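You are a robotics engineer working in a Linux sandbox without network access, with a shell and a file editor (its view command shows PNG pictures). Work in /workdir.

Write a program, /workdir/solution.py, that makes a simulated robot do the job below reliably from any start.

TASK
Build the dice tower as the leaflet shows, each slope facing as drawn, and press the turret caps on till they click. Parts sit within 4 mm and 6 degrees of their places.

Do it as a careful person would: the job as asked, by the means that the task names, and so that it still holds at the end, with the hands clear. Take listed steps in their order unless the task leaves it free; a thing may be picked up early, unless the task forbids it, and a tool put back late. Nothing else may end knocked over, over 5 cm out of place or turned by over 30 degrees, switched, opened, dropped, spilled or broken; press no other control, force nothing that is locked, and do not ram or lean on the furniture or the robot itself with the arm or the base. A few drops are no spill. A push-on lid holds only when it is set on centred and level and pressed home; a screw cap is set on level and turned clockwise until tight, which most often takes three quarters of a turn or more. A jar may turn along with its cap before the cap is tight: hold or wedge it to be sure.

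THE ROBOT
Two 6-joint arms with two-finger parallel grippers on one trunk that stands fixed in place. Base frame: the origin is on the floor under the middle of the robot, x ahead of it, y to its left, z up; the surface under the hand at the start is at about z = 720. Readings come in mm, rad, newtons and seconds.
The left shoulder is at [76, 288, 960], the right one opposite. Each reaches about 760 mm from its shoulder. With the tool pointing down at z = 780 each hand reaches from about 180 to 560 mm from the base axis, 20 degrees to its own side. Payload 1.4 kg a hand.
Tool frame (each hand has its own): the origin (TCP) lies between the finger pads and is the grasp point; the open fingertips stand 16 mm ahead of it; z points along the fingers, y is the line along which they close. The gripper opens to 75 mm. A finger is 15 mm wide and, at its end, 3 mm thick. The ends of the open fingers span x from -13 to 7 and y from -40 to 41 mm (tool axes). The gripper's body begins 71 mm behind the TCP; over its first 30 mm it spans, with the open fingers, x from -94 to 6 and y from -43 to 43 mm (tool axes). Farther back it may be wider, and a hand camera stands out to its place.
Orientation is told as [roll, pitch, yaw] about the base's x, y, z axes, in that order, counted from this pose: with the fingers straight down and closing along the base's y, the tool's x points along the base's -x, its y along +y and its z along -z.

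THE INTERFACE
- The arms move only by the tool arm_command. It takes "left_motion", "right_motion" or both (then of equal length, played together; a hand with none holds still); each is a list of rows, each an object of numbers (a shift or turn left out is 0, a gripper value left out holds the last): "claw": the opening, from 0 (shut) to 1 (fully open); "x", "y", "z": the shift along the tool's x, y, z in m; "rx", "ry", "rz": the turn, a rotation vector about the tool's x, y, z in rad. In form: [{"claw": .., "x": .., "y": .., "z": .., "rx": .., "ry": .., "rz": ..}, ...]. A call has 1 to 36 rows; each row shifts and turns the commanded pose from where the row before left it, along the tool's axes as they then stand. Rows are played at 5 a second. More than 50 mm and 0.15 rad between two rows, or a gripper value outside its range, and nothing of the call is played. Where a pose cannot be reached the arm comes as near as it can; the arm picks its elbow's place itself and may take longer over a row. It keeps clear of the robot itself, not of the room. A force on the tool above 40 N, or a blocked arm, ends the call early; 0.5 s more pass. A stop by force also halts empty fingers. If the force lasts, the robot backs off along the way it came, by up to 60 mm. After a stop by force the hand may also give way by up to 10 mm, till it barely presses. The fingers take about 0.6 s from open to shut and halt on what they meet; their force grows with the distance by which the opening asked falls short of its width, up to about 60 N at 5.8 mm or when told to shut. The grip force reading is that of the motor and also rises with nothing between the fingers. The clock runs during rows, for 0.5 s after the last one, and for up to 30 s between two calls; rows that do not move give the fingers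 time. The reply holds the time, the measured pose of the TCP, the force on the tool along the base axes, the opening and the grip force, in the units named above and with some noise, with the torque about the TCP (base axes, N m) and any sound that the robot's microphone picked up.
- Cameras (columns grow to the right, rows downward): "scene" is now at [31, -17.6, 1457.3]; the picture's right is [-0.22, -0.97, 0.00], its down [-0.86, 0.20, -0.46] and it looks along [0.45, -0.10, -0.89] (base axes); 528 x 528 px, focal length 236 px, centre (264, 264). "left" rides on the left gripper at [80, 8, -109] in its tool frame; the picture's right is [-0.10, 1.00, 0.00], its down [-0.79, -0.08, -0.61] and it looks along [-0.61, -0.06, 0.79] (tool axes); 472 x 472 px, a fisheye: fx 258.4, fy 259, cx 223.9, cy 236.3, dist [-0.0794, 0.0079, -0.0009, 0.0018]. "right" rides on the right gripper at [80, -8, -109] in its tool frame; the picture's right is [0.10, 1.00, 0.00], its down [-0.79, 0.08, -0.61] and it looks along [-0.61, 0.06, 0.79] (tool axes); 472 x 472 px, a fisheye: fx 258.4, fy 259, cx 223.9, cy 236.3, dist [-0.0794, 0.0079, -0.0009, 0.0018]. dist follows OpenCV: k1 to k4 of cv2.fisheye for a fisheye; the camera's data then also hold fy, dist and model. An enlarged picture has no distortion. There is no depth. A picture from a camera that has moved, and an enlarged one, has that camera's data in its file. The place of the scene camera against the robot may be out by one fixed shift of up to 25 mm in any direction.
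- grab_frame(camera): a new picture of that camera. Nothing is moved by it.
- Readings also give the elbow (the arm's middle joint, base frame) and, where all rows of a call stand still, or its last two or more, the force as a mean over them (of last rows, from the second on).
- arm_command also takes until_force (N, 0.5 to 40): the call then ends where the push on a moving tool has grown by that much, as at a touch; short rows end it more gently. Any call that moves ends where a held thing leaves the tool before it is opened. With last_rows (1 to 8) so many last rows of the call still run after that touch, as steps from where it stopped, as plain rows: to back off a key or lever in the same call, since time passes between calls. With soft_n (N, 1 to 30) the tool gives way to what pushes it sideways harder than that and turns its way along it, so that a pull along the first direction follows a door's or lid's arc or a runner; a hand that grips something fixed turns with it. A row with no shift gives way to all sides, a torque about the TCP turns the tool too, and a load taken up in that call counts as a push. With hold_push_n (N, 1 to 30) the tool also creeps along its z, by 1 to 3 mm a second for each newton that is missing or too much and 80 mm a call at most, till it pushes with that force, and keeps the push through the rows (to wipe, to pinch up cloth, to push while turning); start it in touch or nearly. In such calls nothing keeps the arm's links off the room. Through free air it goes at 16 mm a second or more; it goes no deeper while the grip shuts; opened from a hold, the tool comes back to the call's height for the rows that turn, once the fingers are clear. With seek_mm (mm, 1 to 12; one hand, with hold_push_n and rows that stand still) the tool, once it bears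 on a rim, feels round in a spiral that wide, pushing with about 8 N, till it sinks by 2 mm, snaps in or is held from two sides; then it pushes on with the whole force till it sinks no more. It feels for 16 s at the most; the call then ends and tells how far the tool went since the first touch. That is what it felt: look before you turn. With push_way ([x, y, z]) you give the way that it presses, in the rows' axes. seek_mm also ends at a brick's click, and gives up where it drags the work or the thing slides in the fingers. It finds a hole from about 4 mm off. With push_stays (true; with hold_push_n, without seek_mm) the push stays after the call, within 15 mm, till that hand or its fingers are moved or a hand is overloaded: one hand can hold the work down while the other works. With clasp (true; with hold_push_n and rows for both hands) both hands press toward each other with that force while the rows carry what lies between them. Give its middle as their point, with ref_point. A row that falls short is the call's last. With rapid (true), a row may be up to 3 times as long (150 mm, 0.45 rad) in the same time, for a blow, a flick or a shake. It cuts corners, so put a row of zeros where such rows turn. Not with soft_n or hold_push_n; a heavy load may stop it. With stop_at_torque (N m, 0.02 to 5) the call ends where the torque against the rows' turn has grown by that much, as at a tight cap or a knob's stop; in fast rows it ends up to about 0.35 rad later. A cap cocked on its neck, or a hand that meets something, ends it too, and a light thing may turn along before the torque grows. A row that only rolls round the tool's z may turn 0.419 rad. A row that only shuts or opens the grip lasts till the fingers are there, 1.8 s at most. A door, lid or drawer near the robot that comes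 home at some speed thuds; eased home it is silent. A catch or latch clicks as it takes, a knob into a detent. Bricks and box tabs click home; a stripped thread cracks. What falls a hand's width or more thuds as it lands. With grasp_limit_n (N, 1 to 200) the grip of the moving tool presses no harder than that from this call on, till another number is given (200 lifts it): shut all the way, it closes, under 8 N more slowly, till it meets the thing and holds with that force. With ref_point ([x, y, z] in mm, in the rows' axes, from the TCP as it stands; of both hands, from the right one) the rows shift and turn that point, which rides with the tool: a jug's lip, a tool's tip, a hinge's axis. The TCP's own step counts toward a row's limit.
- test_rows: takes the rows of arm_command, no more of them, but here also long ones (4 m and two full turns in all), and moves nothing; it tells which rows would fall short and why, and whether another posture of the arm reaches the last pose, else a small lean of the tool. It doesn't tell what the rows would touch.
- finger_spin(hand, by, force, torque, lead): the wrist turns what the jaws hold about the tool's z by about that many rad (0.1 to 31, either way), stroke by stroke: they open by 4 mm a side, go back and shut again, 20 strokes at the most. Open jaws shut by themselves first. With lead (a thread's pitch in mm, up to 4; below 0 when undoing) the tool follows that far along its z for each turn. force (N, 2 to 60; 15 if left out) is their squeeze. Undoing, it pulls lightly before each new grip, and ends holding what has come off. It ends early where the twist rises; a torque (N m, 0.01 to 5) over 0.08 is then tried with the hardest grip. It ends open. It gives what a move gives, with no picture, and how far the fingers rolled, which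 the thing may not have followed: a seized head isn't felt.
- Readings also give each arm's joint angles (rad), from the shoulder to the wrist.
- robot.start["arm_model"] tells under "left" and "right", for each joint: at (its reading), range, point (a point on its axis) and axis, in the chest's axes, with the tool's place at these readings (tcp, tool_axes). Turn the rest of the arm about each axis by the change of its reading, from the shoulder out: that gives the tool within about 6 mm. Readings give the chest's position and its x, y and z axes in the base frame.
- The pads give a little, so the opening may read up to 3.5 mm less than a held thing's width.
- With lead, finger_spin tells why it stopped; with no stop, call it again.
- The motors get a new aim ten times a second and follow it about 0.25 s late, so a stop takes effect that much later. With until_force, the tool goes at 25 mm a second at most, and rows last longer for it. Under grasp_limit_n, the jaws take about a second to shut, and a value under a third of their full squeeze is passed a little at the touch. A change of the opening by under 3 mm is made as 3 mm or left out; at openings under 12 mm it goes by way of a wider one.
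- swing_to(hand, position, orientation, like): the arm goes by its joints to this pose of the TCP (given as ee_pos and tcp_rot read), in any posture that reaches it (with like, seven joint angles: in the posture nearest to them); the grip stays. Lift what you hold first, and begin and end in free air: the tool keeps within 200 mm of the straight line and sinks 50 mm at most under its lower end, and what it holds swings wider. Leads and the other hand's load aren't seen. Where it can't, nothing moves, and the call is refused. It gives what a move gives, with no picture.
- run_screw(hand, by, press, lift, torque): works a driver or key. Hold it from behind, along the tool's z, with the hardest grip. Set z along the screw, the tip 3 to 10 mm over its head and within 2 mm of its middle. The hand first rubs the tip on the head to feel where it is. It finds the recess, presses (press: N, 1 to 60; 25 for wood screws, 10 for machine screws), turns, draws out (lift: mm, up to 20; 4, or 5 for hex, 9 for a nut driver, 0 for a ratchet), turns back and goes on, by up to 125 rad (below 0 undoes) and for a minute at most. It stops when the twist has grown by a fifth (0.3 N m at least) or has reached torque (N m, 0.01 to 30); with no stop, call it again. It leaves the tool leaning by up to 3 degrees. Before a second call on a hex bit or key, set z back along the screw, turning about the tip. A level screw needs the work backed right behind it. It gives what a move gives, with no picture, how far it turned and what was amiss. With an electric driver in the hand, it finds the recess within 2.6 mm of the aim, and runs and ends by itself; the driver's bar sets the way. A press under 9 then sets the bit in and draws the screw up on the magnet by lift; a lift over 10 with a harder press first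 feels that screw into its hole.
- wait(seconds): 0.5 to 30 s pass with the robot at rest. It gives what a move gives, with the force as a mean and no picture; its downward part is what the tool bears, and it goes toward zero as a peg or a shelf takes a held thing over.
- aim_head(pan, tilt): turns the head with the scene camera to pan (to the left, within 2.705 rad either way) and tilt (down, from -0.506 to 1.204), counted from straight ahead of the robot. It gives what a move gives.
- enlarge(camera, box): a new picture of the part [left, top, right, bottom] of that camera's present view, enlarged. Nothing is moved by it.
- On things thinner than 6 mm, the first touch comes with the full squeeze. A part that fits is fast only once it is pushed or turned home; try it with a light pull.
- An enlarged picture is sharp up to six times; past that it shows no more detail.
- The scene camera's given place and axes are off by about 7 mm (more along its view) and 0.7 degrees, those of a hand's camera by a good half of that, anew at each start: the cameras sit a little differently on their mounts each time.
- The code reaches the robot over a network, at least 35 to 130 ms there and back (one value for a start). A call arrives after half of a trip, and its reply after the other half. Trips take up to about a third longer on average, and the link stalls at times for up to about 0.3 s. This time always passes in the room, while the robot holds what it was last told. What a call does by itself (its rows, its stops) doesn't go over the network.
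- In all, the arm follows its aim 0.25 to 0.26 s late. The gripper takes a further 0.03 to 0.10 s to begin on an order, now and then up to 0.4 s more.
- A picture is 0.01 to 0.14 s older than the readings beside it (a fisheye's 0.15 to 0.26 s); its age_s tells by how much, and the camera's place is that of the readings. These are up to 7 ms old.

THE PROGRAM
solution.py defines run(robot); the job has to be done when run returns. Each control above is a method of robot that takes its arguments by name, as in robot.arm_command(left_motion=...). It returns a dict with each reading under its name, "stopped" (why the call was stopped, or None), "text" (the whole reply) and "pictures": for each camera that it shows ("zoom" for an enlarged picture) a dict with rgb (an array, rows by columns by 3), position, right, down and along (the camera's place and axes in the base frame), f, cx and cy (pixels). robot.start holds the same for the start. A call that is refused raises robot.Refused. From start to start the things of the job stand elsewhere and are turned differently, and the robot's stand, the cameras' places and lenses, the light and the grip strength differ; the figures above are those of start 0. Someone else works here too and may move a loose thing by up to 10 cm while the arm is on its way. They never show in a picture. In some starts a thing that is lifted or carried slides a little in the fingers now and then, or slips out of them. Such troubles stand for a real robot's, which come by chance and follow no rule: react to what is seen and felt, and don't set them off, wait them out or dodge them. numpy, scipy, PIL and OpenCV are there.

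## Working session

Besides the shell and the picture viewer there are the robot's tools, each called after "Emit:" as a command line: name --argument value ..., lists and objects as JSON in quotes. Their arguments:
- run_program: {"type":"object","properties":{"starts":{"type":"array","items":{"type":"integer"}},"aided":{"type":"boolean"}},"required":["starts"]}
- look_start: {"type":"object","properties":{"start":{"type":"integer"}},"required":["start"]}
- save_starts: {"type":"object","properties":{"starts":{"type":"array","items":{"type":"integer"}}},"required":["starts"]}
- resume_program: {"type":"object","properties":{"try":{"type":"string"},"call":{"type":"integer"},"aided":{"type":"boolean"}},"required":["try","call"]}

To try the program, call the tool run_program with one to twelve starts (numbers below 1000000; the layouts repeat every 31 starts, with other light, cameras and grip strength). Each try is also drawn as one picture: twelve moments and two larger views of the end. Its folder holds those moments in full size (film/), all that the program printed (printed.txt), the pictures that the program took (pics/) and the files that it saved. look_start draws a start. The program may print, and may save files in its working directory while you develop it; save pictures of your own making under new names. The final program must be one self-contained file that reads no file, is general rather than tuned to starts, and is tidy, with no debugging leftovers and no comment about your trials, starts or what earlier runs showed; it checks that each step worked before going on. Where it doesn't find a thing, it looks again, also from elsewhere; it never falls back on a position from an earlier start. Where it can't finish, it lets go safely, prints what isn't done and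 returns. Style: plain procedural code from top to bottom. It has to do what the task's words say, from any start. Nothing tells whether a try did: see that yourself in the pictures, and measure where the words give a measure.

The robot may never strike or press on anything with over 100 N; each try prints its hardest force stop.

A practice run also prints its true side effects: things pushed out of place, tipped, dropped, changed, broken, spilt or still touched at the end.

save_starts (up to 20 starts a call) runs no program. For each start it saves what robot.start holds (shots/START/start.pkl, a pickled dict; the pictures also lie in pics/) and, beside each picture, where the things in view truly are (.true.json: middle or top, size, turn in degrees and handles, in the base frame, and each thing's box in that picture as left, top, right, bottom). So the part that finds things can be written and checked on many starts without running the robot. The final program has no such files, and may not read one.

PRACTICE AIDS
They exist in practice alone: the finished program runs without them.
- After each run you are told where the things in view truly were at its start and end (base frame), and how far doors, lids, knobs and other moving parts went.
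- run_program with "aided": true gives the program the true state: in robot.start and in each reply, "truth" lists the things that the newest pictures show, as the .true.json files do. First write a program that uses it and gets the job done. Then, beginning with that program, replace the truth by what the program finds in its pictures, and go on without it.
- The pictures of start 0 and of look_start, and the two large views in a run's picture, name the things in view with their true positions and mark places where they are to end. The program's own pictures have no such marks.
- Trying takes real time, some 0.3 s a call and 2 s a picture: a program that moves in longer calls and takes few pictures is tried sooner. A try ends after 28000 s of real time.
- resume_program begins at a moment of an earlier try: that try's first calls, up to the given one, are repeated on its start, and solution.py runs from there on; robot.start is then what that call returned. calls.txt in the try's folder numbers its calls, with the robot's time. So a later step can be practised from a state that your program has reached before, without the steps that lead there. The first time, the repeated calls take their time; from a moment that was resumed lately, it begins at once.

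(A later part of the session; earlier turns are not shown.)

```bash
cd /workdir && cat src/4_arm.py && cat src/1_parts.py
```

```text
# ---------------------------------------------------------------- the arms

AXES = (Z, Y, Y, Y, X, Z)
LINKS = (shift(20), shift(0, 0, 264), shift(-60, 0, 245), shift(0, 0, 74), shift(), shift(44, 0, 166.3))
LOWEST = np.array([-1.7, -0.9, 0.42, -1.5, -1.5, -2.02])
HIGHEST = np.array([1.7, 2.0, 2.7, 1.5, 1.5, 2.02])
STIFFNESS = np.array([80e3, 80e3, 80e3, 11e3, 11e3, 11e3])
# How far a joint trails its aim when it turns back and when it turns on, and how widely it lands.
TRAIL = np.array([(-5.5, -22, -21, -16, -13, -10), (5.5, 21, 15, 13.5, 13, 10)]) / 1000
SCATTER = np.array([1.7, 3.3, 4.5, 3.7, 2.0, 2.3]) / 1000
# By what share of a row the joints of the wrist lag behind the others.
LAG = np.array([0, 0, 0, 0.6, 0.65, 0.65])
SHOULDER = np.eye(6)[1]
DOWN = np.diag([-1.0, 1.0, -1.0, 1.0])
OPEN, EMPTY = 75.0, 0.4
NEWTONS_PER_MM3 = 1.1e-5


def new_arm(name, side):
    """offsets: true joint angles less those read; mount: the camera in the tool's frame; grip: the held part in it."""
    return Record(name=name, side=side, root=shift(60, 300 * side, 960), offsets=np.zeros(6), trail=TRAIL.copy(),
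                  mount=None, reading=None, aim=None, gap=OPEN, held=None, grip=None)


def other(arm):
    return next(item for item in world.arms if item is not arm)


def arm_frames(arm, joints):
    """The frame at each joint and, last, that of the tool."""
    frames = [np.broadcast_to(arm.root, joints.shape[:-1] + (4, 4))]
    for k, (axis, onward) in enumerate(zip(AXES, LINKS)):
        frames.append(frames[-1] @ turn(axis, joints[..., k]) @ onward)
    return frames


def tool_pose(arm, joints):
    return arm_frames(arm, joints)[-1]


def joints_now(arm):
    return arm.reading + arm.offsets


def hand_pose(arm):
    return tool_pose(arm, joints_now(arm))


def joints_for(arm, pose):
    """The joint angles for poses of the tool; out of range where a pose is too far away."""
    wrist = moved(pose, -LINKS[5][:3, 3]) - arm.root[:3, 3]
    bearing = np.arctan2(wrist[..., 1], wrist[..., 0])
    local = turn(Z, -bearing) @ pose
    lean, pitch = -np.arcsin(local[..., 1, 2].clip(-1, 1)), np.arctan2(local[..., 0, 2], local[..., 2, 2]) % (2 * np.pi)
    rest = turn(X, -lean) @ turn(Y, -pitch) @ local
    x = np.hypot(wrist[..., 0], wrist[..., 1]) - LINKS[0][0, 3] - LINKS[3][2, 3] * np.sin(pitch)
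    z = wrist[..., 2] - LINKS[3][2, 3] * np.cos(pitch)
    upper, fore = LINKS[1][2, 3], length(LINKS[2][:3, 3])
    cosine = (x ** 2 + z ** 2 - upper ** 2 - fore ** 2) / (2 * upper * fore)
    bend = np.arccos(np.clip(cosine, -1, 1))
    shoulder = np.arctan2(x, z) - np.arctan2(fore * np.sin(bend), upper + fore * np.cos(bend))
    elbow = bend - np.arctan2(LINKS[2][0, 3], LINKS[2][2, 3])
    return np.stack([bearing, shoulder, elbow, pitch - shoulder - elbow, lean, np.arctan2(rest[..., 1, 0], rest[..., 0, 0])], -1)


def leeway(arm, joints):
    """How far the joints are from the nearest end of their ranges; below zero where they are out of range."""
    reading = joints - arm.offsets
    return np.minimum(reading - LOWEST, HIGHEST - reading).min(-1)


def joints_near(arm, pose, start):
    """The joint angles for a pose; where it is out of range, those from which the fingers come nearest to it."""
    joints, low, high = joints_for(arm, pose), LOWEST + arm.offsets, HIGHEST + arm.offsets
    if leeway(arm, joints) >= 0:
        return joints
    return least_squares(lambda joints: to_step(inverse(pose) @ tool_pose(arm, joints)) * (1, 1, 1, 60, 60, 60),
                         np.clip(start, low + 0.001, high - 0.001), bounds=(low, high), max_nfev=40).x


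def jacobian(arm, joints, point):
    """How a point that rides with the tool, given in the tool's frame, shifts and turns with each joint."""
    *frames, tool = arm_frames(arm, joints)
    axes = np.stack([frame[..., :3, axis] for frame, axis in zip(frames, AXES)], -2)
    levers = moved(tool, point)[..., None, :] - np.stack([frame[..., :3, 3] for frame in frames], -2)
    return np.swapaxes(np.concatenate([np.cross(axes, levers), axes], -1), -1, -2)


def strain(arm, joints, force, point):
    """How far the joints have to be aimed beyond where they are, to push with a force at a point of the tool."""
    return force @ jacobian(arm, joints, point)[..., :3, :] / STIFFNESS


def load_strain(arm, joints):
    if arm.held is None:
        return np.zeros_like(joints)
    shape = KINDS[arm.held.kind].model
    return strain(arm, joints, NEWTONS_PER_MM3 * shape.volume * UP, moved(arm.grip, shape.balance))


def read_pose(reply, arm):
    roll, pitch, yaw = reply[arm.name + "_tcp_rot"]
    return shift(*reply[arm.name + "_ee_pos"]) @ turn(Z, yaw) @ turn(Y, pitch) @ turn(X, roll) @ DOWN


def note(reply):
    """Takes over the readings of a reply."""
    world.clicks += any(sound in (reply.get("heard") or "") for sound in ("snap", "click"))
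    for arm in world.arms:
        arm.reading, arm.gap = joints_for(arm, read_pose(reply, arm)), reply[arm.name + "_finger_gap"]
        if arm.held is not None:
            arm.held.pose = hand_pose(arm) @ arm.grip
    return reply


def aim_afresh(arm):
    """Aims the arm at where it is, so that its aim is known."""
    aim = arm.reading + arm.trail.mean(0) + load_strain(arm, joints_now(arm))
    pose = tool_pose(arm, aim)
    angles = Rotation.from_matrix((pose @ DOWN)[:3, :3]).as_euler("xyz")
    try:
        note(world.robot.swing_to(hand=arm.name, position=pose[:3, 3].tolist(), orientation=angles.tolist()))
        arm.aim = aim
    except world.robot.Refused:
        arm.aim = arm.reading


def send(arm, aims, gap=None):
    """Plays joint aims as rows. Raises Trouble if the robot stops or falls short on the way."""
    rows, pose = [], tool_pose(arm, arm.aim)
    for aim in aims:
        step = to_step(inverse(pose) @ tool_pose(arm, aim))
        count = int(max(length(step[:3]) / 45, length(step[3:]) / 0.135)) + 1
        for after in tool_pose(arm, np.linspace(arm.aim, aim, count + 1)[1:]):
            step = to_step(inverse(pose) @ after) / (1000, 1000, 1000, 1, 1, 1)
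            rows.append(dict(zip(("x", "y", "z", "rx", "ry", "rz"), step.tolist())))
            pose = after
        arm.aim = aim
    if gap is not None:
        rows[0]["claw"] = float(np.clip(gap / OPEN, 0, 1))
    for first in range(0, len(rows), 36):
        try:
            reply = note(world.robot.arm_command(**{arm.name + "_motion": rows[first:first + 36]}))
            stopped = reply["stopped"] or "out of reach" * ("out of reach" in reply["text"])
        except world.robot.Refused as refusal:
            stopped = f"refused: {refusal}"
        if stopped:
            aim_afresh(arm)
            raise Trouble(f"the {arm.name} arm did not get there ({stopped})")


def follow(arm, path, beyond=0.0, free=True):
    """Goes through joint angles, one a row. Each joint is aimed ahead by what it trails, and slackened at the end.

    beyond is a further strain, for pushing. A move through free air also teaches how far the joints trail.
    """
    points = np.vstack([joints_now(arm), path])
    ways = np.sign(np.diff(points, axis=0)) * (np.ptp(points, axis=0) > 0.001)
    aims = points[1:] - arm.offsets + load_strain(arm, points[1:]) + arm.trail.mean(0) + beyond
    ahead = aims + ways * (arm.trail[1] - arm.trail[0]) / 2
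    ahead[:-1] += LAG * np.diff(ahead, axis=0)
    send(arm, np.clip([*ahead, *[ahead[-1]] * 3, aims[-1]], LOWEST - 0.025, HIGHEST + 0.025))
    if free:
        miss = points[-1] - joints_now(arm)
        if np.abs(miss).max() > 0.12:
            aim_afresh(arm)
            raise Trouble(f"something holds the {arm.name} arm back")
        lesson = 0.35 * np.clip(miss, -0.012, 0.012) * (ways[-1] == np.array([[-1], [1]]))
        arm.trail = np.clip(arm.trail + lesson, TRAIL - 0.016, TRAIL + 0.016)


def eased(count):
    """Shares of a way, in so many rows, that start and end slowly."""
    return (1 - np.cos(np.pi * np.arange(1, count + 1) / count)) / 2


def swing(arm, start, goal):
    """The rows of a straight way in the joints."""
    poses = tool_pose(arm, np.linspace(start, goal, 9))
    steps = np.array([to_step(step) for step in inverse(poses[:-1]) @ poses[1:]])
    count = int(max(length(steps[:, :3]).sum() / 28, length(steps[:, 3:]).sum() / 0.09)) + 2
    return start + eased(count)[:, None] * (goal - start)


def line(arm, goal, pace):
    """The rows of a straight way of the tool to a pose, with about so many mm in each."""
    start = hand_pose(arm)
    step = to_step(inverse(start) @ goal)
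    count = int(max(length(step[:3]) / pace, length(step[3:]) / 0.08)) + 1
    rows = [joints_now(arm)]
    for share in eased(count):
        rows.append(joints_near(arm, start @ from_step(step * share), rows[-1]))
    return rows[1:]


def glide(arm, goal, pace=14.0, **options):
    follow(arm, line(arm, goal, pace), **options)


def set_fingers(arm, gap):
    send(arm, [arm.aim] * 4, gap)


JOINT_SETS = [np.flatnonzero(used) for used in product((0, 1), repeat=6)][1:]


def error_from(arm, goal, point, weights):
    """The weighted shift and turn that would bring a point of the tool to where it is with the tool at a goal."""
    pose = hand_pose(arm)
    return weights @ np.r_[moved(goal, point) - moved(pose, point), to_step(goal @ inverse(pose))[3:]]


def line_up(arm, goal, point, weights, within):
    """Nudges the tool to a pose till the weighted error of a point of it is within bounds; tells that error.

    A joint that is moved lands a little off and the others stay put, so each nudge moves as few as will do.
    """
    for attempt in range(12):
        joints, error = joints_now(arm), error_from(arm, goal, point, weights)
        if length(error) < within * (1 + attempt / 12):
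            break
        effect, options = weights @ jacobian(arm, joints, point), []
        for used in JOINT_SETS:
            change = np.zeros(6)
            change[used] = np.linalg.lstsq(effect[:, used], error, rcond=None)[0]
            left, spread = length(error - effect @ change), effect[:, used] * (SCATTER[used] + 0.03 * np.abs(change[used]))
            if left < 0.75 * length(error) and leeway(arm, joints + change) > min(leeway(arm, joints) - 0.001, 0.04):
                options.append((left ** 2 + 0.6 * (spread ** 2).sum(), joints + change))
        if not options:
            break
        follow(arm, [min(options, key=lambda item: item[0])[1]])
    return length(error)


# ---------------------------------------------------------------- models of the parts

def solid(points, paint=None):
    """A convex piece: its planes, its edges with the normals on both sides, and spots on its faces."""
    points = np.array(points, float)
    hull = ConvexHull(points)
    normals = hull.equations[:, :3]
    lines = [(points[corners[k - 1]], points[corners[k - 2]], normals[i], normals[j])
             for i, (corners, beside) in enumerate(zip(hull.simplices, hull.neighbors))
             for k, j in enumerate(beside) if j > i and normals[i] @ normals[j] < 0.9999]
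    planes = hull.equations[np.unique(hull.equations.round(4) + 0.0, axis=0, return_index=True)[1]]
    corners = points[hull.simplices]
    areas = length(np.cross(corners[:, 1] - corners[:, 0], corners[:, 2] - corners[:, 0]))
    dice = np.random.default_rng(0)
    faces = dice.choice(len(areas), min(int(hull.area / 16) + 1, 12000), p=areas / areas.sum())
    spots = np.einsum("ni,nij->nj", dice.dirichlet((1, 1, 1), len(faces)), corners[faces])
    return Record(planes=planes, points=points, lines=lines, spots=spots, normals=normals[faces], paint=paint,
                  volume=hull.volume)


def block(xs, ys, zs, paint=None):
    return solid(list(product(xs, ys, zs)), paint)


def prism(profile, ys, paint):
    return solid([(x, y, z) for x, z in profile for y in ys], paint)


def rod(x, y, profile, paint=None):
    return solid([(x + r * np.cos(a), y + r * np.sin(a), z)
                  for r, z in profile for a in np.arange(24) * np.pi / 12], paint)


def outline(points, side=1):
    """The rim of a hole or patch in a level face that looks up (side 1) or down (-1)."""
    points = np.array(points, float)
    return Record(planes=None, lines=[(a, b, side * UP, side * UP) for a, b in zip(points, np.roll(points, -1, 0))])


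def square(x, y, z, half, side=1):
    return outline([(x + a * half, y + b * half, z) for a, b in ((-1, -1), (1, -1), (1, 1), (-1, 1))], side)


def circle(x, y, z, radius, side=1):
    return outline([(x + radius * np.cos(a), y + radius * np.sin(a), z) for a in np.arange(16) * np.pi / 8], side)


def inside(solids, points):
    hit = np.zeros(len(points), bool)
    for piece in solids:
        hit |= (points @ piece.planes[:, :3].T + piece.planes[:, 3]).max(1) < 0
    return hit


def model(pieces, spacing=2.0):
    """Joins pieces: points along the edges that show, spots on the outer faces, and boxes to keep clear of."""
    solids = [piece for piece in pieces if piece.planes is not None]
    rows = []
    for piece in pieces:
        for a, b, left, right in piece.lines:
            count = max(1, round(length(b - a) / spacing))
            rows += [np.r_[a + (b - a) * (k + 0.5) / count, unit(b - a), left, right] for k in range(count)]
    edges, along, left, right = np.split(np.array(rows), 4, axis=1)
    bend = (left * right).sum(1)
    filled = sum(inside(solids, edges + 0.1 * (i * left + j * right)) for i, j in ((1, 1), (1, -1), (-1, 1)))
    keep = (bend > 0.9999) | (filled % 2 == 0) | (bend > 0.3) & ~inside(solids, edges + 0.1 * (left + right))
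    spots = np.vstack([piece.spots for piece in solids])
    normals = np.vstack([piece.normals for piece in solids])
    paints = np.concatenate([[piece.paint] * len(piece.spots) for piece in solids])
    outer = np.random.default_rng(0).permutation(np.flatnonzero(~inside(solids, spots + 0.1 * normals)))
    corners, volumes = np.vstack([piece.points for piece in solids]), [piece.volume for piece in solids]
    return Record(solids=solids, edges=edges[keep], along=along[keep], left=left[keep], right=right[keep],
                  smooth=((bend > 0.8) & (bend < 0.9999))[keep],
                  spots=spots[outer], normals=normals[outer], paints=paints[outer],
                  corners=corners, middle=(corners.min(0) + corners.max(0)) / 2,
                  radius=length(np.ptp(corners, axis=0)) / 2, volume=sum(volumes),
                  balance=np.average([piece.points.mean(0) for piece in solids], 0, volumes),
                  boxes=np.array([(piece.points.min(0), piece.points.max(0)) for piece in solids]))


def base_pieces():
    pieces = [block((-62, 62), (-62, 62), (3, 23), "brown"), block((62, 170), (-52, 52), (3, 9), "felt"),
              block((170, 186), (-52, 52), (3, 8), "brown"), block((-50, 174), (-50, 50), (0, 3), "brown")]
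    pieces[-1].lines = []
    for s in SIGNS:
        pieces += [block((62, 170.5), (s * 52, s * 62), (3, 30), "brown"),
                   block((170.5, 177.5), (s * 57, s * 62), (3, 30), "brown"),
                   block((177.5, 186), (s * 52, s * 62), (3, 30), "brown"),
                   rod(0, s * 23.5, [(3, 23), (3, 143), (1.5, 145)], "dowel"),
                   square(45, s * 45, 23, 9.3), square(-45, s * 45, 23, 9.3)]
    return pieces


def slope_model(paint, profile):
    pieces = [prism(profile, (-18, 18), "pale")]
    for s in SIGNS:
        pieces += [block((-33, 33), (s * 18, s * 29), (0, 44), paint),
                   circle(0, s * 23.5, 44, 3.65), circle(0, s * 23.5, 0, 3.65, -1)]
    return model(pieces)


def post_model():
    pieces = [block((-9, 9), (-9, 9), (0, 14), "wood"), block((-4.5, 4.5), (-4.5, 4.5), (14, 150), "wood"),
              rod(0, 0, [(4, 150), (4, 168.5), (2.3, 171)], "wood")]
    for a, b in product(SIGNS, SIGNS):
        pieces.append(solid([(a * x, b * y, z) for z, *sides in ((14, 2.55, 9), (147, 2.55, 9), (150, 3.55, 8.3))
                             for x in sides for y in sides], "wood"))
    return model(pieces)


def plate_model(paint, half, thick, height, cut=(3, 6), notch=(0, 0), printed=()):
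    """An upright plate with cut corners, and perhaps a notch in its lower edge or lines printed at some heights."""
    side = [(half - cut[0], 0), (half, cut[1]), (half, height - cut[1]), (half - cut[0], height)]
    ys = (-thick / 2, thick / 2)
    if not notch[0]:
        lines = [np.array([(-16, y, z), (16, y, z), (0, np.sign(y), 0), (0, np.sign(y), 0)]) for y in ys for z in printed]
        return model([prism([(s * x, z) for s in SIGNS for x, z in side], ys, paint), Record(planes=None, lines=lines)])
    legs = [prism([(s * x, z) for x, z in side + [(notch[0], height), (notch[0], 0)]], ys, paint) for s in SIGNS]
    return model(legs + [block((-notch[0], notch[0]), ys, (notch[1], height), paint)])


def crown_model():
    pieces = [square(a * 45, b * 45, z, 4.8, side) for a, b in product(SIGNS, SIGNS) for z, side in ((10, 1), (0, -1))]
    for s in SIGNS:
        pieces += [block((-58, 58), (s * 30, s * 58), (0, 10), "grey"), block((s * 30, s * 58), (-30, 30), (0, 10), "grey"),
                   block((-16, 16), (s * 46, s * 58), (10, 26), "grey"), block((s * 46, s * 58), (-16, 16), (10, 26), "grey")]
    return model(pieces)


CAP_PROFILE = [(11, 0), (11, 13), (1.4, 30.3), (0.9, 30.6)]


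def cap_model():
    return model([rod(0, 0, CAP_PROFILE, "blue"), circle(0, 0, 0, 4.1, -1)], 1.5)


def rack_model(stock):
    pieces = [block((-40, 240), (-120, 120), (0, BOARD), "board"), block((-20, 20), (-102.5, 102.5), (BOARD, 22), "board")]
    return model(pieces + [solid(moved(pose, piece.points), piece.paint)
                           for kind, pose in stock for piece in KINDS[kind].model.solids], 5.0)


def finger_model(side):
    """In the tool's frame, with the fingers shut. Only the edges of its tapered end are looked for."""
    sections = [(16, -5.3, 0, 2.8), (4, -16.6, 0, 5), (-8, -27.4, 0.7, 7), (-22, -39.8, 1.5, 12.1),
                (-38, -55.3, 2.7, 19.4), (-52, -72, 3.5, 26), (-71, -94, 3.5, 24)]
    rings = [[(x, side * y, z) for x in (back, 5.6) for y in (inner, outer)] for z, back, inner, outer in sections]
    pieces = [solid(a + b) for a, b in zip(rings, rings[1:])]
    for piece in pieces[4:]:
        piece.lines = []
    return model(pieces)


def hand_model():
    return model([block((-94, 6), (-45, 45), (-101, -71)), block((-78, -10), (-34, 34), (-200, -101)),
                  block((-10, 82), (-16, 16), (-150, -125)), block((82, 108), (-24, 24), (-142, -111))], 50)


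def kind_of(shape, paint=None, folds=1, rests=(), lookalikes=(), rise=55, berth=0):
    """folds: how many turns about its z look the same; rests: how it may lie other than upright; lookalikes: turns
    about its middle that leave its outline much the same; rise: how far the hand has to go up to be clear of it;
    berth: the further room that an arm has to leave around it."""
    about = shift(*shape.middle)
    return Record(model=shape, paint=paint, folds=folds, rests=[np.eye(4), *rests], rise=rise, berth=berth,
                  lookalikes=[about @ flip @ inverse(about) for flip in lookalikes])


UPRIGHT, OVER, BACKWARD, FLAT, PRONE = np.eye(4), turn(X, np.pi), turn(Z, np.pi), turn(X, np.pi / 2), turn(Y, np.pi / 2)
SIDEWAYS = [FLAT, inverse(FLAT), PRONE, inverse(PRONE)]
TUMBLED, FLIPS = [OVER, *SIDEWAYS], [BACKWARD, OVER, BACKWARD @ OVER]
KINDS = dict(
    base=kind_of(model(base_pieces(), 3.0), "brown"),
    ramp=kind_of(slope_model("green", [(-33, 0), (-33, 36), (33, 1), (33, 0)]), "green", 1, TUMBLED, FLIPS),
    chute=kind_of(slope_model("orange", [(-33, 43.5), (8, 20), (5.5, 15.7), (-33, 37.8)]), "orange", 1, TUMBLED, FLIPS),
    post=kind_of(post_model(), "wood", 4, [PRONE], [OVER], 85),
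    wall=kind_of(plate_model("brick", 40, 4, 133, printed=(6, 17)), "brick", 2, [FLAT]),
    window=kind_of(plate_model("glass", 40, 4, 133), "glass", 2, [FLAT]),
    gate=kind_of(plate_model("red", 40, 4, 133, notch=(24, 36)), "red", 2, [FLAT], [OVER]),
    crown=kind_of(crown_model(), "grey", 4, [OVER]),
    cap=kind_of(cap_model(), "blue", 12, [PRONE, turn(Y, 2.08)]),
    fence=kind_of(plate_model("yellow", 56.5, 6, 34, (2.5, 3)), "yellow", 2, [FLAT]))

PANELS = ("wall", "window", "gate")
STOCK = ([("post", shift(0, y, BOARD)) for y in (82.5, 27.5, -27.5, -82.5)]
         + [("wall", shift(180, y, BOARD)) for y in (82.5, 27.5, -27.5, -82.5)]
         + [("fence", shift(65, 42.5, BOARD) @ turn(Z, np.pi / 2))])
KINDS.update(rack=kind_of(rack_model([]), "board"), full_rack=kind_of(rack_model(STOCK), "board"),
             leaflet=kind_of(model([block((19 * k, 170), (-215, 215), (33 * k, 33 * k + 33)) for k in range(8)], 50)),
             mast=kind_of(model([block((-60, 70), (-50, 50), (0, 800))], 50), berth=25),
             trunk=kind_of(model([block((-100, 165), (-520, 520), (65, 160))], 100), berth=10),
             clutter=kind_of(model([block((180, 900), (-700, 700), (0, 160))], 200)),
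             hand=kind_of(hand_model(), berth=25),
             finger_a=kind_of(finger_model(-1), berth=25), finger_b=kind_of(finger_model(1), berth=25),
             wrist=kind_of(model([block((-126, 11), (-44, 44), (-86, 44))], 50), berth=20),
             limb=kind_of(model([block((-45, 45), (-45, 45), (-30, 280))], 50), berth=25))


def step_of(kind, seat, entries, span, within, guides=(), aside=(0, 0), lean=1.0, weights=(1, 1, 0.25, 25, 25), tip=0.0):
    """seat: the part's pose on the base; entries: the heights over it at which it meets what guides it; span: half
    the width of that fit; within: how exactly it has to meet; guides: the corners whose posts it fits on or between;
    weights: how much an error counts along the part's axes and about its level ones; tip: the slant at which it
    enters, one end first."""
    return Record(kind=kind, seat=seat, entries=entries, within=within, guides=guides, aside=aside, lean=lean, tip=tip,
                  weights=np.array([*weights, max(span, 4)]))


# The leaflet's steps. The base's x runs from the tower to the tray, and an unturned slope falls along it.
CORNERS = ((45, 45), (-45, 45), (45, -45), (-45, -45))
CROSSWISE = turn(Z, np.pi / 2)
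STEPS = [step_of("ramp", shift(0, 0, 23), [122], 24, 0.7),
         step_of("chute", shift(0, 0, 67) @ BACKWARD, [78], 24, 0.7),
         step_of("chute", shift(0, 0, 111), [34], 24, 0.7),
         *[step_of("post", shift(x, y, 8), [15], 12, 0.35, aside=(x / 2, y / 2)) for x, y in CORNERS],
         step_of("wall", shift(0, 45, 23), [156, 135], 40, 0.6, CORNERS[:2]),
         step_of("wall", shift(-45, 0, 23) @ CROSSWISE, [156, 135], 40, 0.6, CORNERS[1::2]),
         step_of("window", shift(0, -45, 23), [156, 135], 40, 0.6, CORNERS[2:]),
         step_of("gate", shift(45, 0, 23) @ CROSSWISE, [156, 135], 40, 0.6, CORNERS[::2]),
         step_of("crown", shift(0, 0, 158), [21], 55, 0.75, CORNERS),
         *[step_of("cap", shift(x, y, 168), [11], 0, 0.55, [(x, y)], lean=0.42) for x, y in CORNERS],
         step_of("fence", shift(174, 0, 8) @ CROSSWISE, [22], 55, 0.5, weights=(0.3, 1, 0.2, 10, 12), tip=0.025)]
```

```bash
cd /workdir && cat src/7_plan.py && cat src/8_track.py
```

```text
# ---------------------------------------------------------------- planning grasps

PAD = 8.0
ACROSS = {X: turn(Z, np.pi / 2), Y: np.eye(4), Z: turn(X, np.pi / 2)}


def hold(point, width, cost, across=ACROSS[Y], pad=PAD, tilts=range(0, 360, 10)):
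    """A point of a part that may lie between the pads, pad ahead of the TCP, with the tool tilted by these degrees."""
    poses = shift(*point) @ across @ turn(Y, np.radians(tilts))[:, None] @ spins(2) @ shift(0, 0, -pad)
    return [Record(pose=pose, width=width, cost=cost) for pose in poses.reshape(-1, 4, 4)]


def cap_hold(askew):
    """Holds on a cap with the closing line turned by an angle from right across it toward its axis."""
    profile = np.array([(0, s * radius, z) for s in SIGNS for radius, z in CAP_PROFILE])
    along = profile @ turn(X, askew)[:3, 1]
    return hold(profile[[along.argmin(), along.argmax()]].mean(0), np.ptp(along), 7, turn(X, askew), 10.5)


SLOPE_HOLDS = ([hold((x, 0, 26), 58, abs(x) / 60) for x in (-20, -10, 0, 10, 20)]
               + [hold((0, y, 28), 66, 3, ACROSS[X]) for y in (-23.5, 23.5)]
               + [hold((0, y, 22), 44, 3, ACROSS[Z]) for y in (-21, 21)])
PANEL_HOLDS = [hold((x, 0, z), 4, abs(x) / 50 + (z - 118) / 20) for x in (-20, 0, 20) for z in (118, 123, 127)]
HOLDS = dict(
    base=[hold((x, y, 20), 10, abs(x - 75) / 40) for x in (80, 110, 150) for y in (-57, 57)],
    ramp=SLOPE_HOLDS, chute=SLOPE_HOLDS, wall=PANEL_HOLDS, window=PANEL_HOLDS, gate=PANEL_HOLDS,
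    post=([hold((0, 0, z), 18, (z - 120) / 40) for z in (120, 130, 138)]
          + [hold((2, 0, z), 18, 3 + (125 - z) / 30, pad=11) for z in (60, 125)]),
    crown=[hold((0, 52, z), 12, (z - 19) / 6) for z in (20, 22)],
    cap=([hold((0, 0, z), 22, (z - 8.5) / 6, pad=10.5, tilts=range(35, 330, 5)) for z in (8.5, 10.5)]
         + [hold((0, 0, 15.2), 30.5, 5, ACROSS[Z], 10.5, range(0, 30, 5))]
         + [cap_hold(askew) for askew in (0.25, 0.49, 0.9, 1.2)]),
    fence=[hold((x, 0, 24), 6, abs(x) / 50) for x in (-20, 0, 20)])
# How a part may be set down on its way, to be taken anew.
STAGES = dict(base=[UPRIGHT], ramp=[UPRIGHT, *SIDEWAYS], chute=[UPRIGHT, *SIDEWAYS], post=[PRONE], crown=[UPRIGHT],
              cap=[UPRIGHT, PRONE])


def grasps_of(kind):
    """The grasps in which the hand keeps clear of the part: the tool's pose in the part's frame, a width and a cost."""
    grasps = []
    for grasp in sum(HOLDS[kind], []):
        balls = hand_balls(grasp.width + 2)
        room = box_distances(moved(grasp.pose, balls[:, :3]), np.eye(4), KINDS[kind].model.boxes) - balls[:, 3]
        if kind == "cap" or room.min() > 0.5:
            grasps.append(grasp)
    return grasps


def place_at(pose, rise, aside=(0, 0), lean=1.25, cost=0.0, step=None):
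    """Where a part may lie. It comes down from rise above it, which it may reach from aside; lean limits the tool."""
    return Record(pose=pose, rise=rise, aside=aside, lean=lean, cost=cost, step=step)


def seat_place(step, base_pose):
    rise = max(step.entries[0] + 25, KINDS[step.kind].rise)
    return place_at(base_pose @ step.seat, rise, base_pose[:2, :2] @ step.aside, step.lean, step=step)


def openings(width):
    """A narrow and a wide opening of the fingers for a thing of this width."""
    return min(max(width + 8, 13), OPEN), min(width + 20, OPEN)


def tool_poses(kind, place, grasps):
    """The tool's poses at a place, for each turn of the part that looks the same and each grasp."""
    return (place.pose @ spins(KINDS[kind].folds))[:, None] @ np.array([grasp.pose for grasp in grasps])


def grasp_costs(arm, kind, place, grasps):
    """How awkward each of those poses is for the arm; infinite where it cannot take them."""
    tools = tool_poses(kind, place, grasps)
    lean, askew = np.arccos(-tools[..., 2, 2].clip(-1, 1)), np.abs(tools[..., 2, 1])
    lowest = (tools[..., 2, :] @ HAND_OUTLINE.T).min(-1) - askew * [grasp.width / 2 + 7 for grasp in grasps]
    fit_for = (lean < place.lean) & (askew < (0.65 if kind != "cap" else 0.2)) & (lowest > ground(place.pose[:3, 3]))
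    costs, extra = np.full(lean.shape, np.inf), 0
    for above in (shift(), shift(*place.aside, place.rise)):
        joints = joints_for(arm, above @ tools[fit_for])
        spare, (elbow, sideways) = leeway(arm, joints), joints[:, [2, 4]].T
        strained = 3 * np.exp(-spare / 0.09) + 3 * np.exp(-(elbow / 0.7) ** 3) + 0.15 * sideways ** 2
        extra = extra + np.where(spare > 0.03, strained, np.inf)
    costs[fit_for] = extra + (1.5 * (lean / place.lean) ** 2 + 6 * askew + [grasp.cost for grasp in grasps])[fit_for]
    return costs


def room_at(arm, kind, grasp, tool, rise, gap, things):
    """The least room that the open hand has in a grasp and on the way up from it. It may brush a board's edge."""
    heights = np.r_[0, 7, np.arange(15, rise, 15), rise]
    joints = joints_for(arm, np.array([lifted(tool, height) for height in heights]))
    itself = [new_thing(kind, tool @ inverse(grasp.pose))] if kind != "cap" else []
    fingers = moved(tool, hand_balls(gap)[:2 * len(FINGER_POINTS), :3])
    if leeway(arm, joints).min() < 0 or (fingers[:, 2] < ground(fingers, 4) - 3).any():
        return -1.0
    if clearance(arm, joints[:6], gap, itself).min() < 0.8:
        return -1.0
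    room = clearance(arm, joints, gap, things, floor=False).min()
    return min(room, 1.25) if (fingers[:, 2] < ground(fingers, -2)).any() else room


def odd_grasps(part):
    """The usual grasps a little turned, shifted and shallower: those that an arm can take where the part lies."""
    dice, grasps, pad = world.dice, [], shift(0, 0, 10)
    for grasp in dice.choice(world.grasps[part.kind], 12000):
        change = turn(Y, dice.uniform(-0.09, 0.09)) @ shift(dice.uniform(-3, 3), 0, dice.uniform(-3.5, 0))
        grasps.append(Record(pose=grasp.pose @ pad @ change @ inverse(pad), width=grasp.width, cost=grasp.cost))
    costs = [grasp_costs(arm, part.kind, place_at(part.pose, part.rise), grasps) for arm in world.arms]
    return [grasp for grasp, cost in zip(grasps, np.min(costs, (0, 1))) if np.isfinite(cost)][:500]


def holder_of(part):
    return next((arm for arm in world.arms if arm.held is part), None)


def plan_hop(part, goals, stages, grasps):
    """The first hop of the easiest way to bring a part to one of the goals, perhaps by way of other places.

    Gives the arm, the grasp, the tool's pose at the start, the place to go to and the tool's pose there; or None.
    """
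    holder = holder_of(part)
    grasps = grasps + ([Record(pose=inverse(holder.grip), width=holder.gap, cost=0.0)] if holder else [])
    places = [place_at(part.pose, part.rise), *goals, *stages]
    things = [thing for thing in world.things if thing is not part]
    costs = np.array([[grasp_costs(arm, part.kind, place, grasps) for arm in world.arms] for place in places], np.float32)
    checked = np.zeros(costs.shape, bool)
    costs[0] += np.array([[[1.5 * part.failures.count(arm.name)]] for arm in world.arms])
    costs += world.dice.uniform(0, min(len(part.failures), 3) * 0.6, len(grasps))
    if holder:
        costs[0], checked[0] = np.inf, True
        costs[0, world.arms.index(holder), 0, -1] = 0
    easiest, tolls = costs.min(2), np.array([place.cost for place in places])
    for _ in range(1500):
        onward = [np.where([place in goals for place in places], tolls, np.inf)]
        carried = []
        for _ in range(4):
            carried.append((easiest + onward[-1][:, None, None]).min(0))
            onward.append((easiest + carried[-1]).min((1, 2)) + tolls + 4)
        hops = int(np.argmin([costs_left[0] for costs_left in onward]))
        if not np.isfinite(onward[hops][0]):
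            break
        visits, here = [], 0
        for left in range(hops - 1, -1, -1):
            a, g = np.unravel_index((easiest[here] + carried[left]).argmin(), easiest[here].shape)
            there = (easiest[:, a, g] + onward[left]).argmin()
            visits += [(p, a, costs[p, a, :, g].argmin(), g) for p in (here, there)]
            here = there
        tools = [tool_poses(part.kind, places[p], [grasps[g]])[s, 0] for p, _, s, g in visits]
        doubtful = [(visit, tool) for visit, tool in zip(visits, tools) if not checked[visit]]
        if not doubtful:
            return world.arms[visits[0][1]], grasps[visits[0][3]], tools[0], places[visits[1][0]], tools[1]
        for (p, a, s, g), tool in doubtful:
            room = room_at(world.arms[a], part.kind, grasps[g], tool, places[p].rise, grasps[g].width + 5, things)
            costs[p, a, s, g] += np.inf if room < 1.2 else 2.5 / (room - 0.7) + max(10 - room, 0) / 10 - 0.8
            checked[p, a, s, g], easiest[p, a, g] = True, costs[p, a, :, g].min()
    return None


def footprint(kind, poses):
    shape = KINDS[kind].model
    return moved(poses, np.vstack([shape.edges[::len(shape.edges) // 60 + 1], shape.spots[:40]])) * (1, 1, 0)


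def set_on_table(kind, poses):
    """Those of the poses at which a part rests level on the table or on a board, raised to that height."""
    rim = footprint(kind, poses)
    levels = np.array([ground(rim + (x, y, 0)) for x, y in product((-9, 9), (-9, 9))])
    poses = poses.copy()
    poses[:, 2, 3] += levels.max((0, 2))
    return poses[(np.ptp(levels, axis=(0, 2)) == 0) & (depth_inside(world.table, rim).min(1) > 25)]


def free_places(part, count, rest=UPRIGHT):
    """Places where a part can rest, away from all else and from the building site."""
    dice, tries = world.dice, 1500
    poses = turn(Z, dice.uniform(-np.pi, np.pi, tries)) @ resting(part.kind, rest)
    poses[:, :2, 3] += dice.uniform((220, -450), (600, 520), (tries, 2))
    poses = set_on_table(part.kind, poses)
    rim = footprint(part.kind, poses) + (TABLE + 14) * UP
    room = distances(rim, [thing for thing in world.things if thing is not part], 100).min(1)
    if part.kind != "base":
        room = np.minimum(room, distances(rim, [new_thing("base", world.site)], 160).min(1) - 50)
    return [place_at(poses[k], KINDS[part.kind].rise, cost=40 / room[k]) for k in np.flatnonzero(room > 16)[:count]]


def stages_for(part):
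    """Places to set a part down on its way. Caps apart, one that stands upright is kept so."""
    rests = [rest for rest in STAGES.get(part.kind, []) if rest is UPRIGHT or part.kind == "cap" or part.pose[2, 2] < 0.9]
    return [place for rest in rests for place in free_places(part, 50, rest)]


def plan_for(part, goals):
    usual = world.grasps[part.kind]
    return plan_hop(part, goals, stages_for(part), usual) or plan_hop(part, goals, stages_for(part), usual + odd_grasps(part))


# ---------------------------------------------------------------- keeping track of the parts

def the_base():
    return all_of("base")[0]


def built_in():
    return [thing for thing in world.things if thing.step]


def open_steps():
    return [step for step in STEPS if all(part.step is not step for part in built_in())]


def loose_parts():
    return [thing for thing in world.things
            if thing.kind in HOLDS and thing.kind != "base" and not thing.step and not holder_of(thing)]


def set_pose(part, pose):
    part.pose = pose
    if part.kind == "base":
        for thing in built_in():
            thing.pose = pose @ thing.seat


def middle_of(part):
    return moved(part.pose, KINDS[part.kind].model.middle)


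def marks_on(part):
    edges = KINDS[part.kind].model.edges
    return moved(part.pose, edges[::len(edges) // 40 + 1])


def things_besides(*parts):
    things = world.things + [thing for arm in world.arms for thing in arm_things(arm)]
    return [thing for thing in things if thing not in parts]


def screens_besides(*parts):
    return as_screens(things_besides(*parts))


def find_again(view, part, mm, degrees, good=0.55, trust=0.035):
    """Looks for a part near where it was, also as lying level, then a little farther off; tells whether it is there."""
    screens, level = screens_besides(part), None if part.racked else levelled(part.kind, part.pose)
    for scale in (1, 3):
        starts = [(part.pose, scale * degrees, 0)] + [(level, (0.6, 0.6, scale * degrees), 0.06)] * (level is not None)
        fits = [(*identify([view], part.kind, pose, np.multiply(scale, mm), doubt, screens, 0.25, 1 if part.racked else trust),
                 bonus) for pose, doubt, bonus in starts]
        pose, quality, _ = max(fits, key=lambda item: item[1] + item[2])
        if quality > good:
            set_pose(part, pose)
            return True
    return False


def find_anew(view, part):
    """Looks all over a picture for a loose part, which may lie in any way; tells whether it is there."""
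    if part.racked or part.kind == "base":
        return False
    found = find_parts(view, part.kind, 1, KINDS[part.kind].rests, things_besides(part), good=0.62)
    part.pose = found[0].pose if found else part.pose
    return bool(found)


def look_at_part(arm, part, mm, degrees, trust=1.0):
    view = hand_view(arm, moved(part.pose, KINDS[part.kind].model.corners), 6 + 3 * np.max(mm))
    return (find_again(view, part, mm, degrees, 0.62, trust) or find_anew(view, part)
            or find_again(view, part, mm, degrees, 0.55, trust))


def watch(arm, part, marks, first_eye, postures=()):
    """Brings a hand to where its camera sees the marks on a part best, and from another side than a first eye does.

    postures: those that the other arm will take, of which the first is in the picture. Tells if there is such a place.
    """
    point, working = marks.mean(0), [arm_things(other(arm), joints) for joints in postures]
    options, eyes = viewpoints(arm, point, 190, 380, sum(working, obstacles(arm)), 50)
    if len(options):
        screens = [thing for thing in sum(working[:1], world.things) if thing is not part and thing.kind not in UNSEEN]
        worth = (share_in_sight(eyes, marks, screens) + 0.5 * length(np.cross(unit(eyes - point), unit(first_eye - point)))
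                 - length(eyes - point) / 900 - span(options, joints_now(arm)) / 6000)
        travel(arm, options[worth.argmax()])
    return len(options) > 0


def look_closely(part):
    """Checks with a hand's camera a part whose pose is in doubt: it may lie nearer to the head or farther from it."""
    point, eye = middle_of(part), world.head[:3, 3]
    for arm in sorted(world.arms, key=lambda arm: length(point - arm.root[:3, 3])):
        park(other(arm))
        if watch(arm, part, marks_on(part), eye):
            view, screens = hand_view(arm, point, KINDS[part.kind].model.radius + 45), screens_besides(part)
            fits = [identify([view], part.kind, shift(*unit(eye - point) * nearer) @ part.pose, 4, 5, screens, 0.25, 0.035)
                    for nearer in (0, 14, -14, 28, -28)]
            pose, quality = max(fits, key=lambda item: item[1])
            if quality > 0.55:
                part.pose = pose
            if quality > 0.65 or find_anew(view, part) or quality > 0.55:
                part.sure = True
                return
    world.things.remove(part)
    world.mirages.append(part)
    raise Trouble(f"the {part.kind} is not where it seemed to be")


def search_for(view, kind, rests, good=0.55):
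    """Looks for the parts of a kind that are not accounted for, resting in one of the given ways."""
    missing = sum(step.kind == kind for step in STEPS) - len(all_of(kind))
    for part in find_parts(view, kind, missing, rests, world.things, good=good) if missing > 0 else []:
        part.pose, part.sure = settled(kind, part.pose), False
        world.things.append(part)
        find_again(view, part, (3, 3, 0.5), 2)


def search_table(view):
    for kind in ("crown", "chute", "ramp", "cap", "post", "fence", "gate", "wall", "window"):
        upright, *others = KINDS[kind].rests
        for rests in ([upright, *others],) if kind == "cap" else ([upright], others):
            search_for(view, kind, rests)


def hunt(kind):
    """Looks for a lost part that may lean or lie on something: with the head, then with the hands' cameras."""
    rests, known = KINDS[kind].rests, len(all_of(kind))
    rests = [lifted(rest, height) for rest in rests for height in (0, 12, 25)] + [
        turn(axis, angle) @ rest for rest in rests for axis in (X, Y) for angle in (-0.7, -0.3, 0.3, 0.7)]
    for arm in world.arms:
        park(arm)
    search_for(overview(), kind, rests, 0.5)
    for (x, y), arm in product(((480, 80), (330, 330), (560, 330), (260, 30)), world.arms):
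        if len(all_of(kind)) > known:
            return
        park(other(arm))
        point = np.array([x, y * arm.side, TABLE])
        postures, eyes = viewpoints(arm, point, 300, 420, obstacles(arm), 50)
        if len(postures):
            travel(arm, postures[(unit(eyes - point)[:, 2] + world.dice.uniform(0, 0.3, len(eyes))).argmax()])
            search_for(hand_view(arm, point, 230), kind, rests, 0.5)
    if len(all_of(kind)) == known:
        world.mirages = []
        raise Trouble(f"a {kind} is missing")


def find_tower(view):
    """Looks over the whole table for the base with all that has been built on it."""
    base, parts = the_base(), built_in()
    pieces = [solid(moved(part.seat, piece.points), piece.paint) for part in parts for piece in KINDS[part.kind].model.solids]
    KINDS["tower"] = kind_of(model(base_pieces() + pieces, 4.0), "brown")
    found = find_parts(view, "tower", 1, [UPRIGHT], all_of("rack") + all_of("leaflet"), 4)
    if not found:
        raise Trouble("the base is not to be seen")
    set_pose(base, found[0].pose)


def survey():
    """With the arms out of the way, checks where everything is and looks for what has gone astray."""
    for arm in world.arms:
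        park(arm)
    view = overview()
    if not holder_of(the_base()) and not find_again(view, the_base(), (3, 3, 1), 1):
        find_tower(view)
    for part in loose_parts():
        before, screens = part.pose, [thing for thing in world.things if thing is not part and thing.kind not in UNSEEN]
        if find_again(view, part, (3, 3, 1.5), 2.5, 0.5):
            if near(part.kind, before, part.pose, 7, 6):
                part.pose = before
            else:
                part.sure = part.racked = False
        elif (part.failures or not part.racked) and share_in_sight(world.head[None, :3, 3], marks_on(part), screens)[0] > 0.6:
            world.things.remove(part)
    search_table(view)


def first_survey(tilt):
    """Finds the base and the rack, calibrates the arms and the cameras on them, and finds the loose parts."""
    for arm in world.arms:
        park(arm)
    world.things = all_of("mast") + all_of("trunk")
    world.robot.aim_head(pan=0.0, tilt=tilt)
    note(world.robot.wait(seconds=0.5))
    world.head = camera_pose(world.robot.grab_frame(camera="scene")["pictures"]["scene"])
    view = overview()
    map_table(view)
    found = [part for kind in ("base", "full_rack") for part in find_parts(view, kind, 1, [UPRIGHT], world.things, 12)]
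    if len(found) < 2:
        raise Trouble("the base and the rack are not to be seen")
    base, rack = found
    base_as_seen, clutter = base.pose, new_thing("clutter", shift(0, 0, TABLE))
    world.things += [base, rack, clutter]
    calibrate_arms(base)
    view = overview()
    calibrate_head(view, base, rack, base_as_seen)
    world.things.remove(clutter)
    rack.kind = "rack"
    map_table(view)
    take_stock(view, rack)
    search_table(view)
    for part in loose_parts():
        part.sure = True


def get_bearings():
    for tilt in (1.0, 0.92, 1.08, 1.0):
        try:
            return first_survey(tilt)
        except (Trouble, ValueError) as trouble:
            print(f"Trying again: {trouble}.")
    raise Trouble("the parts are not to be seen")
```

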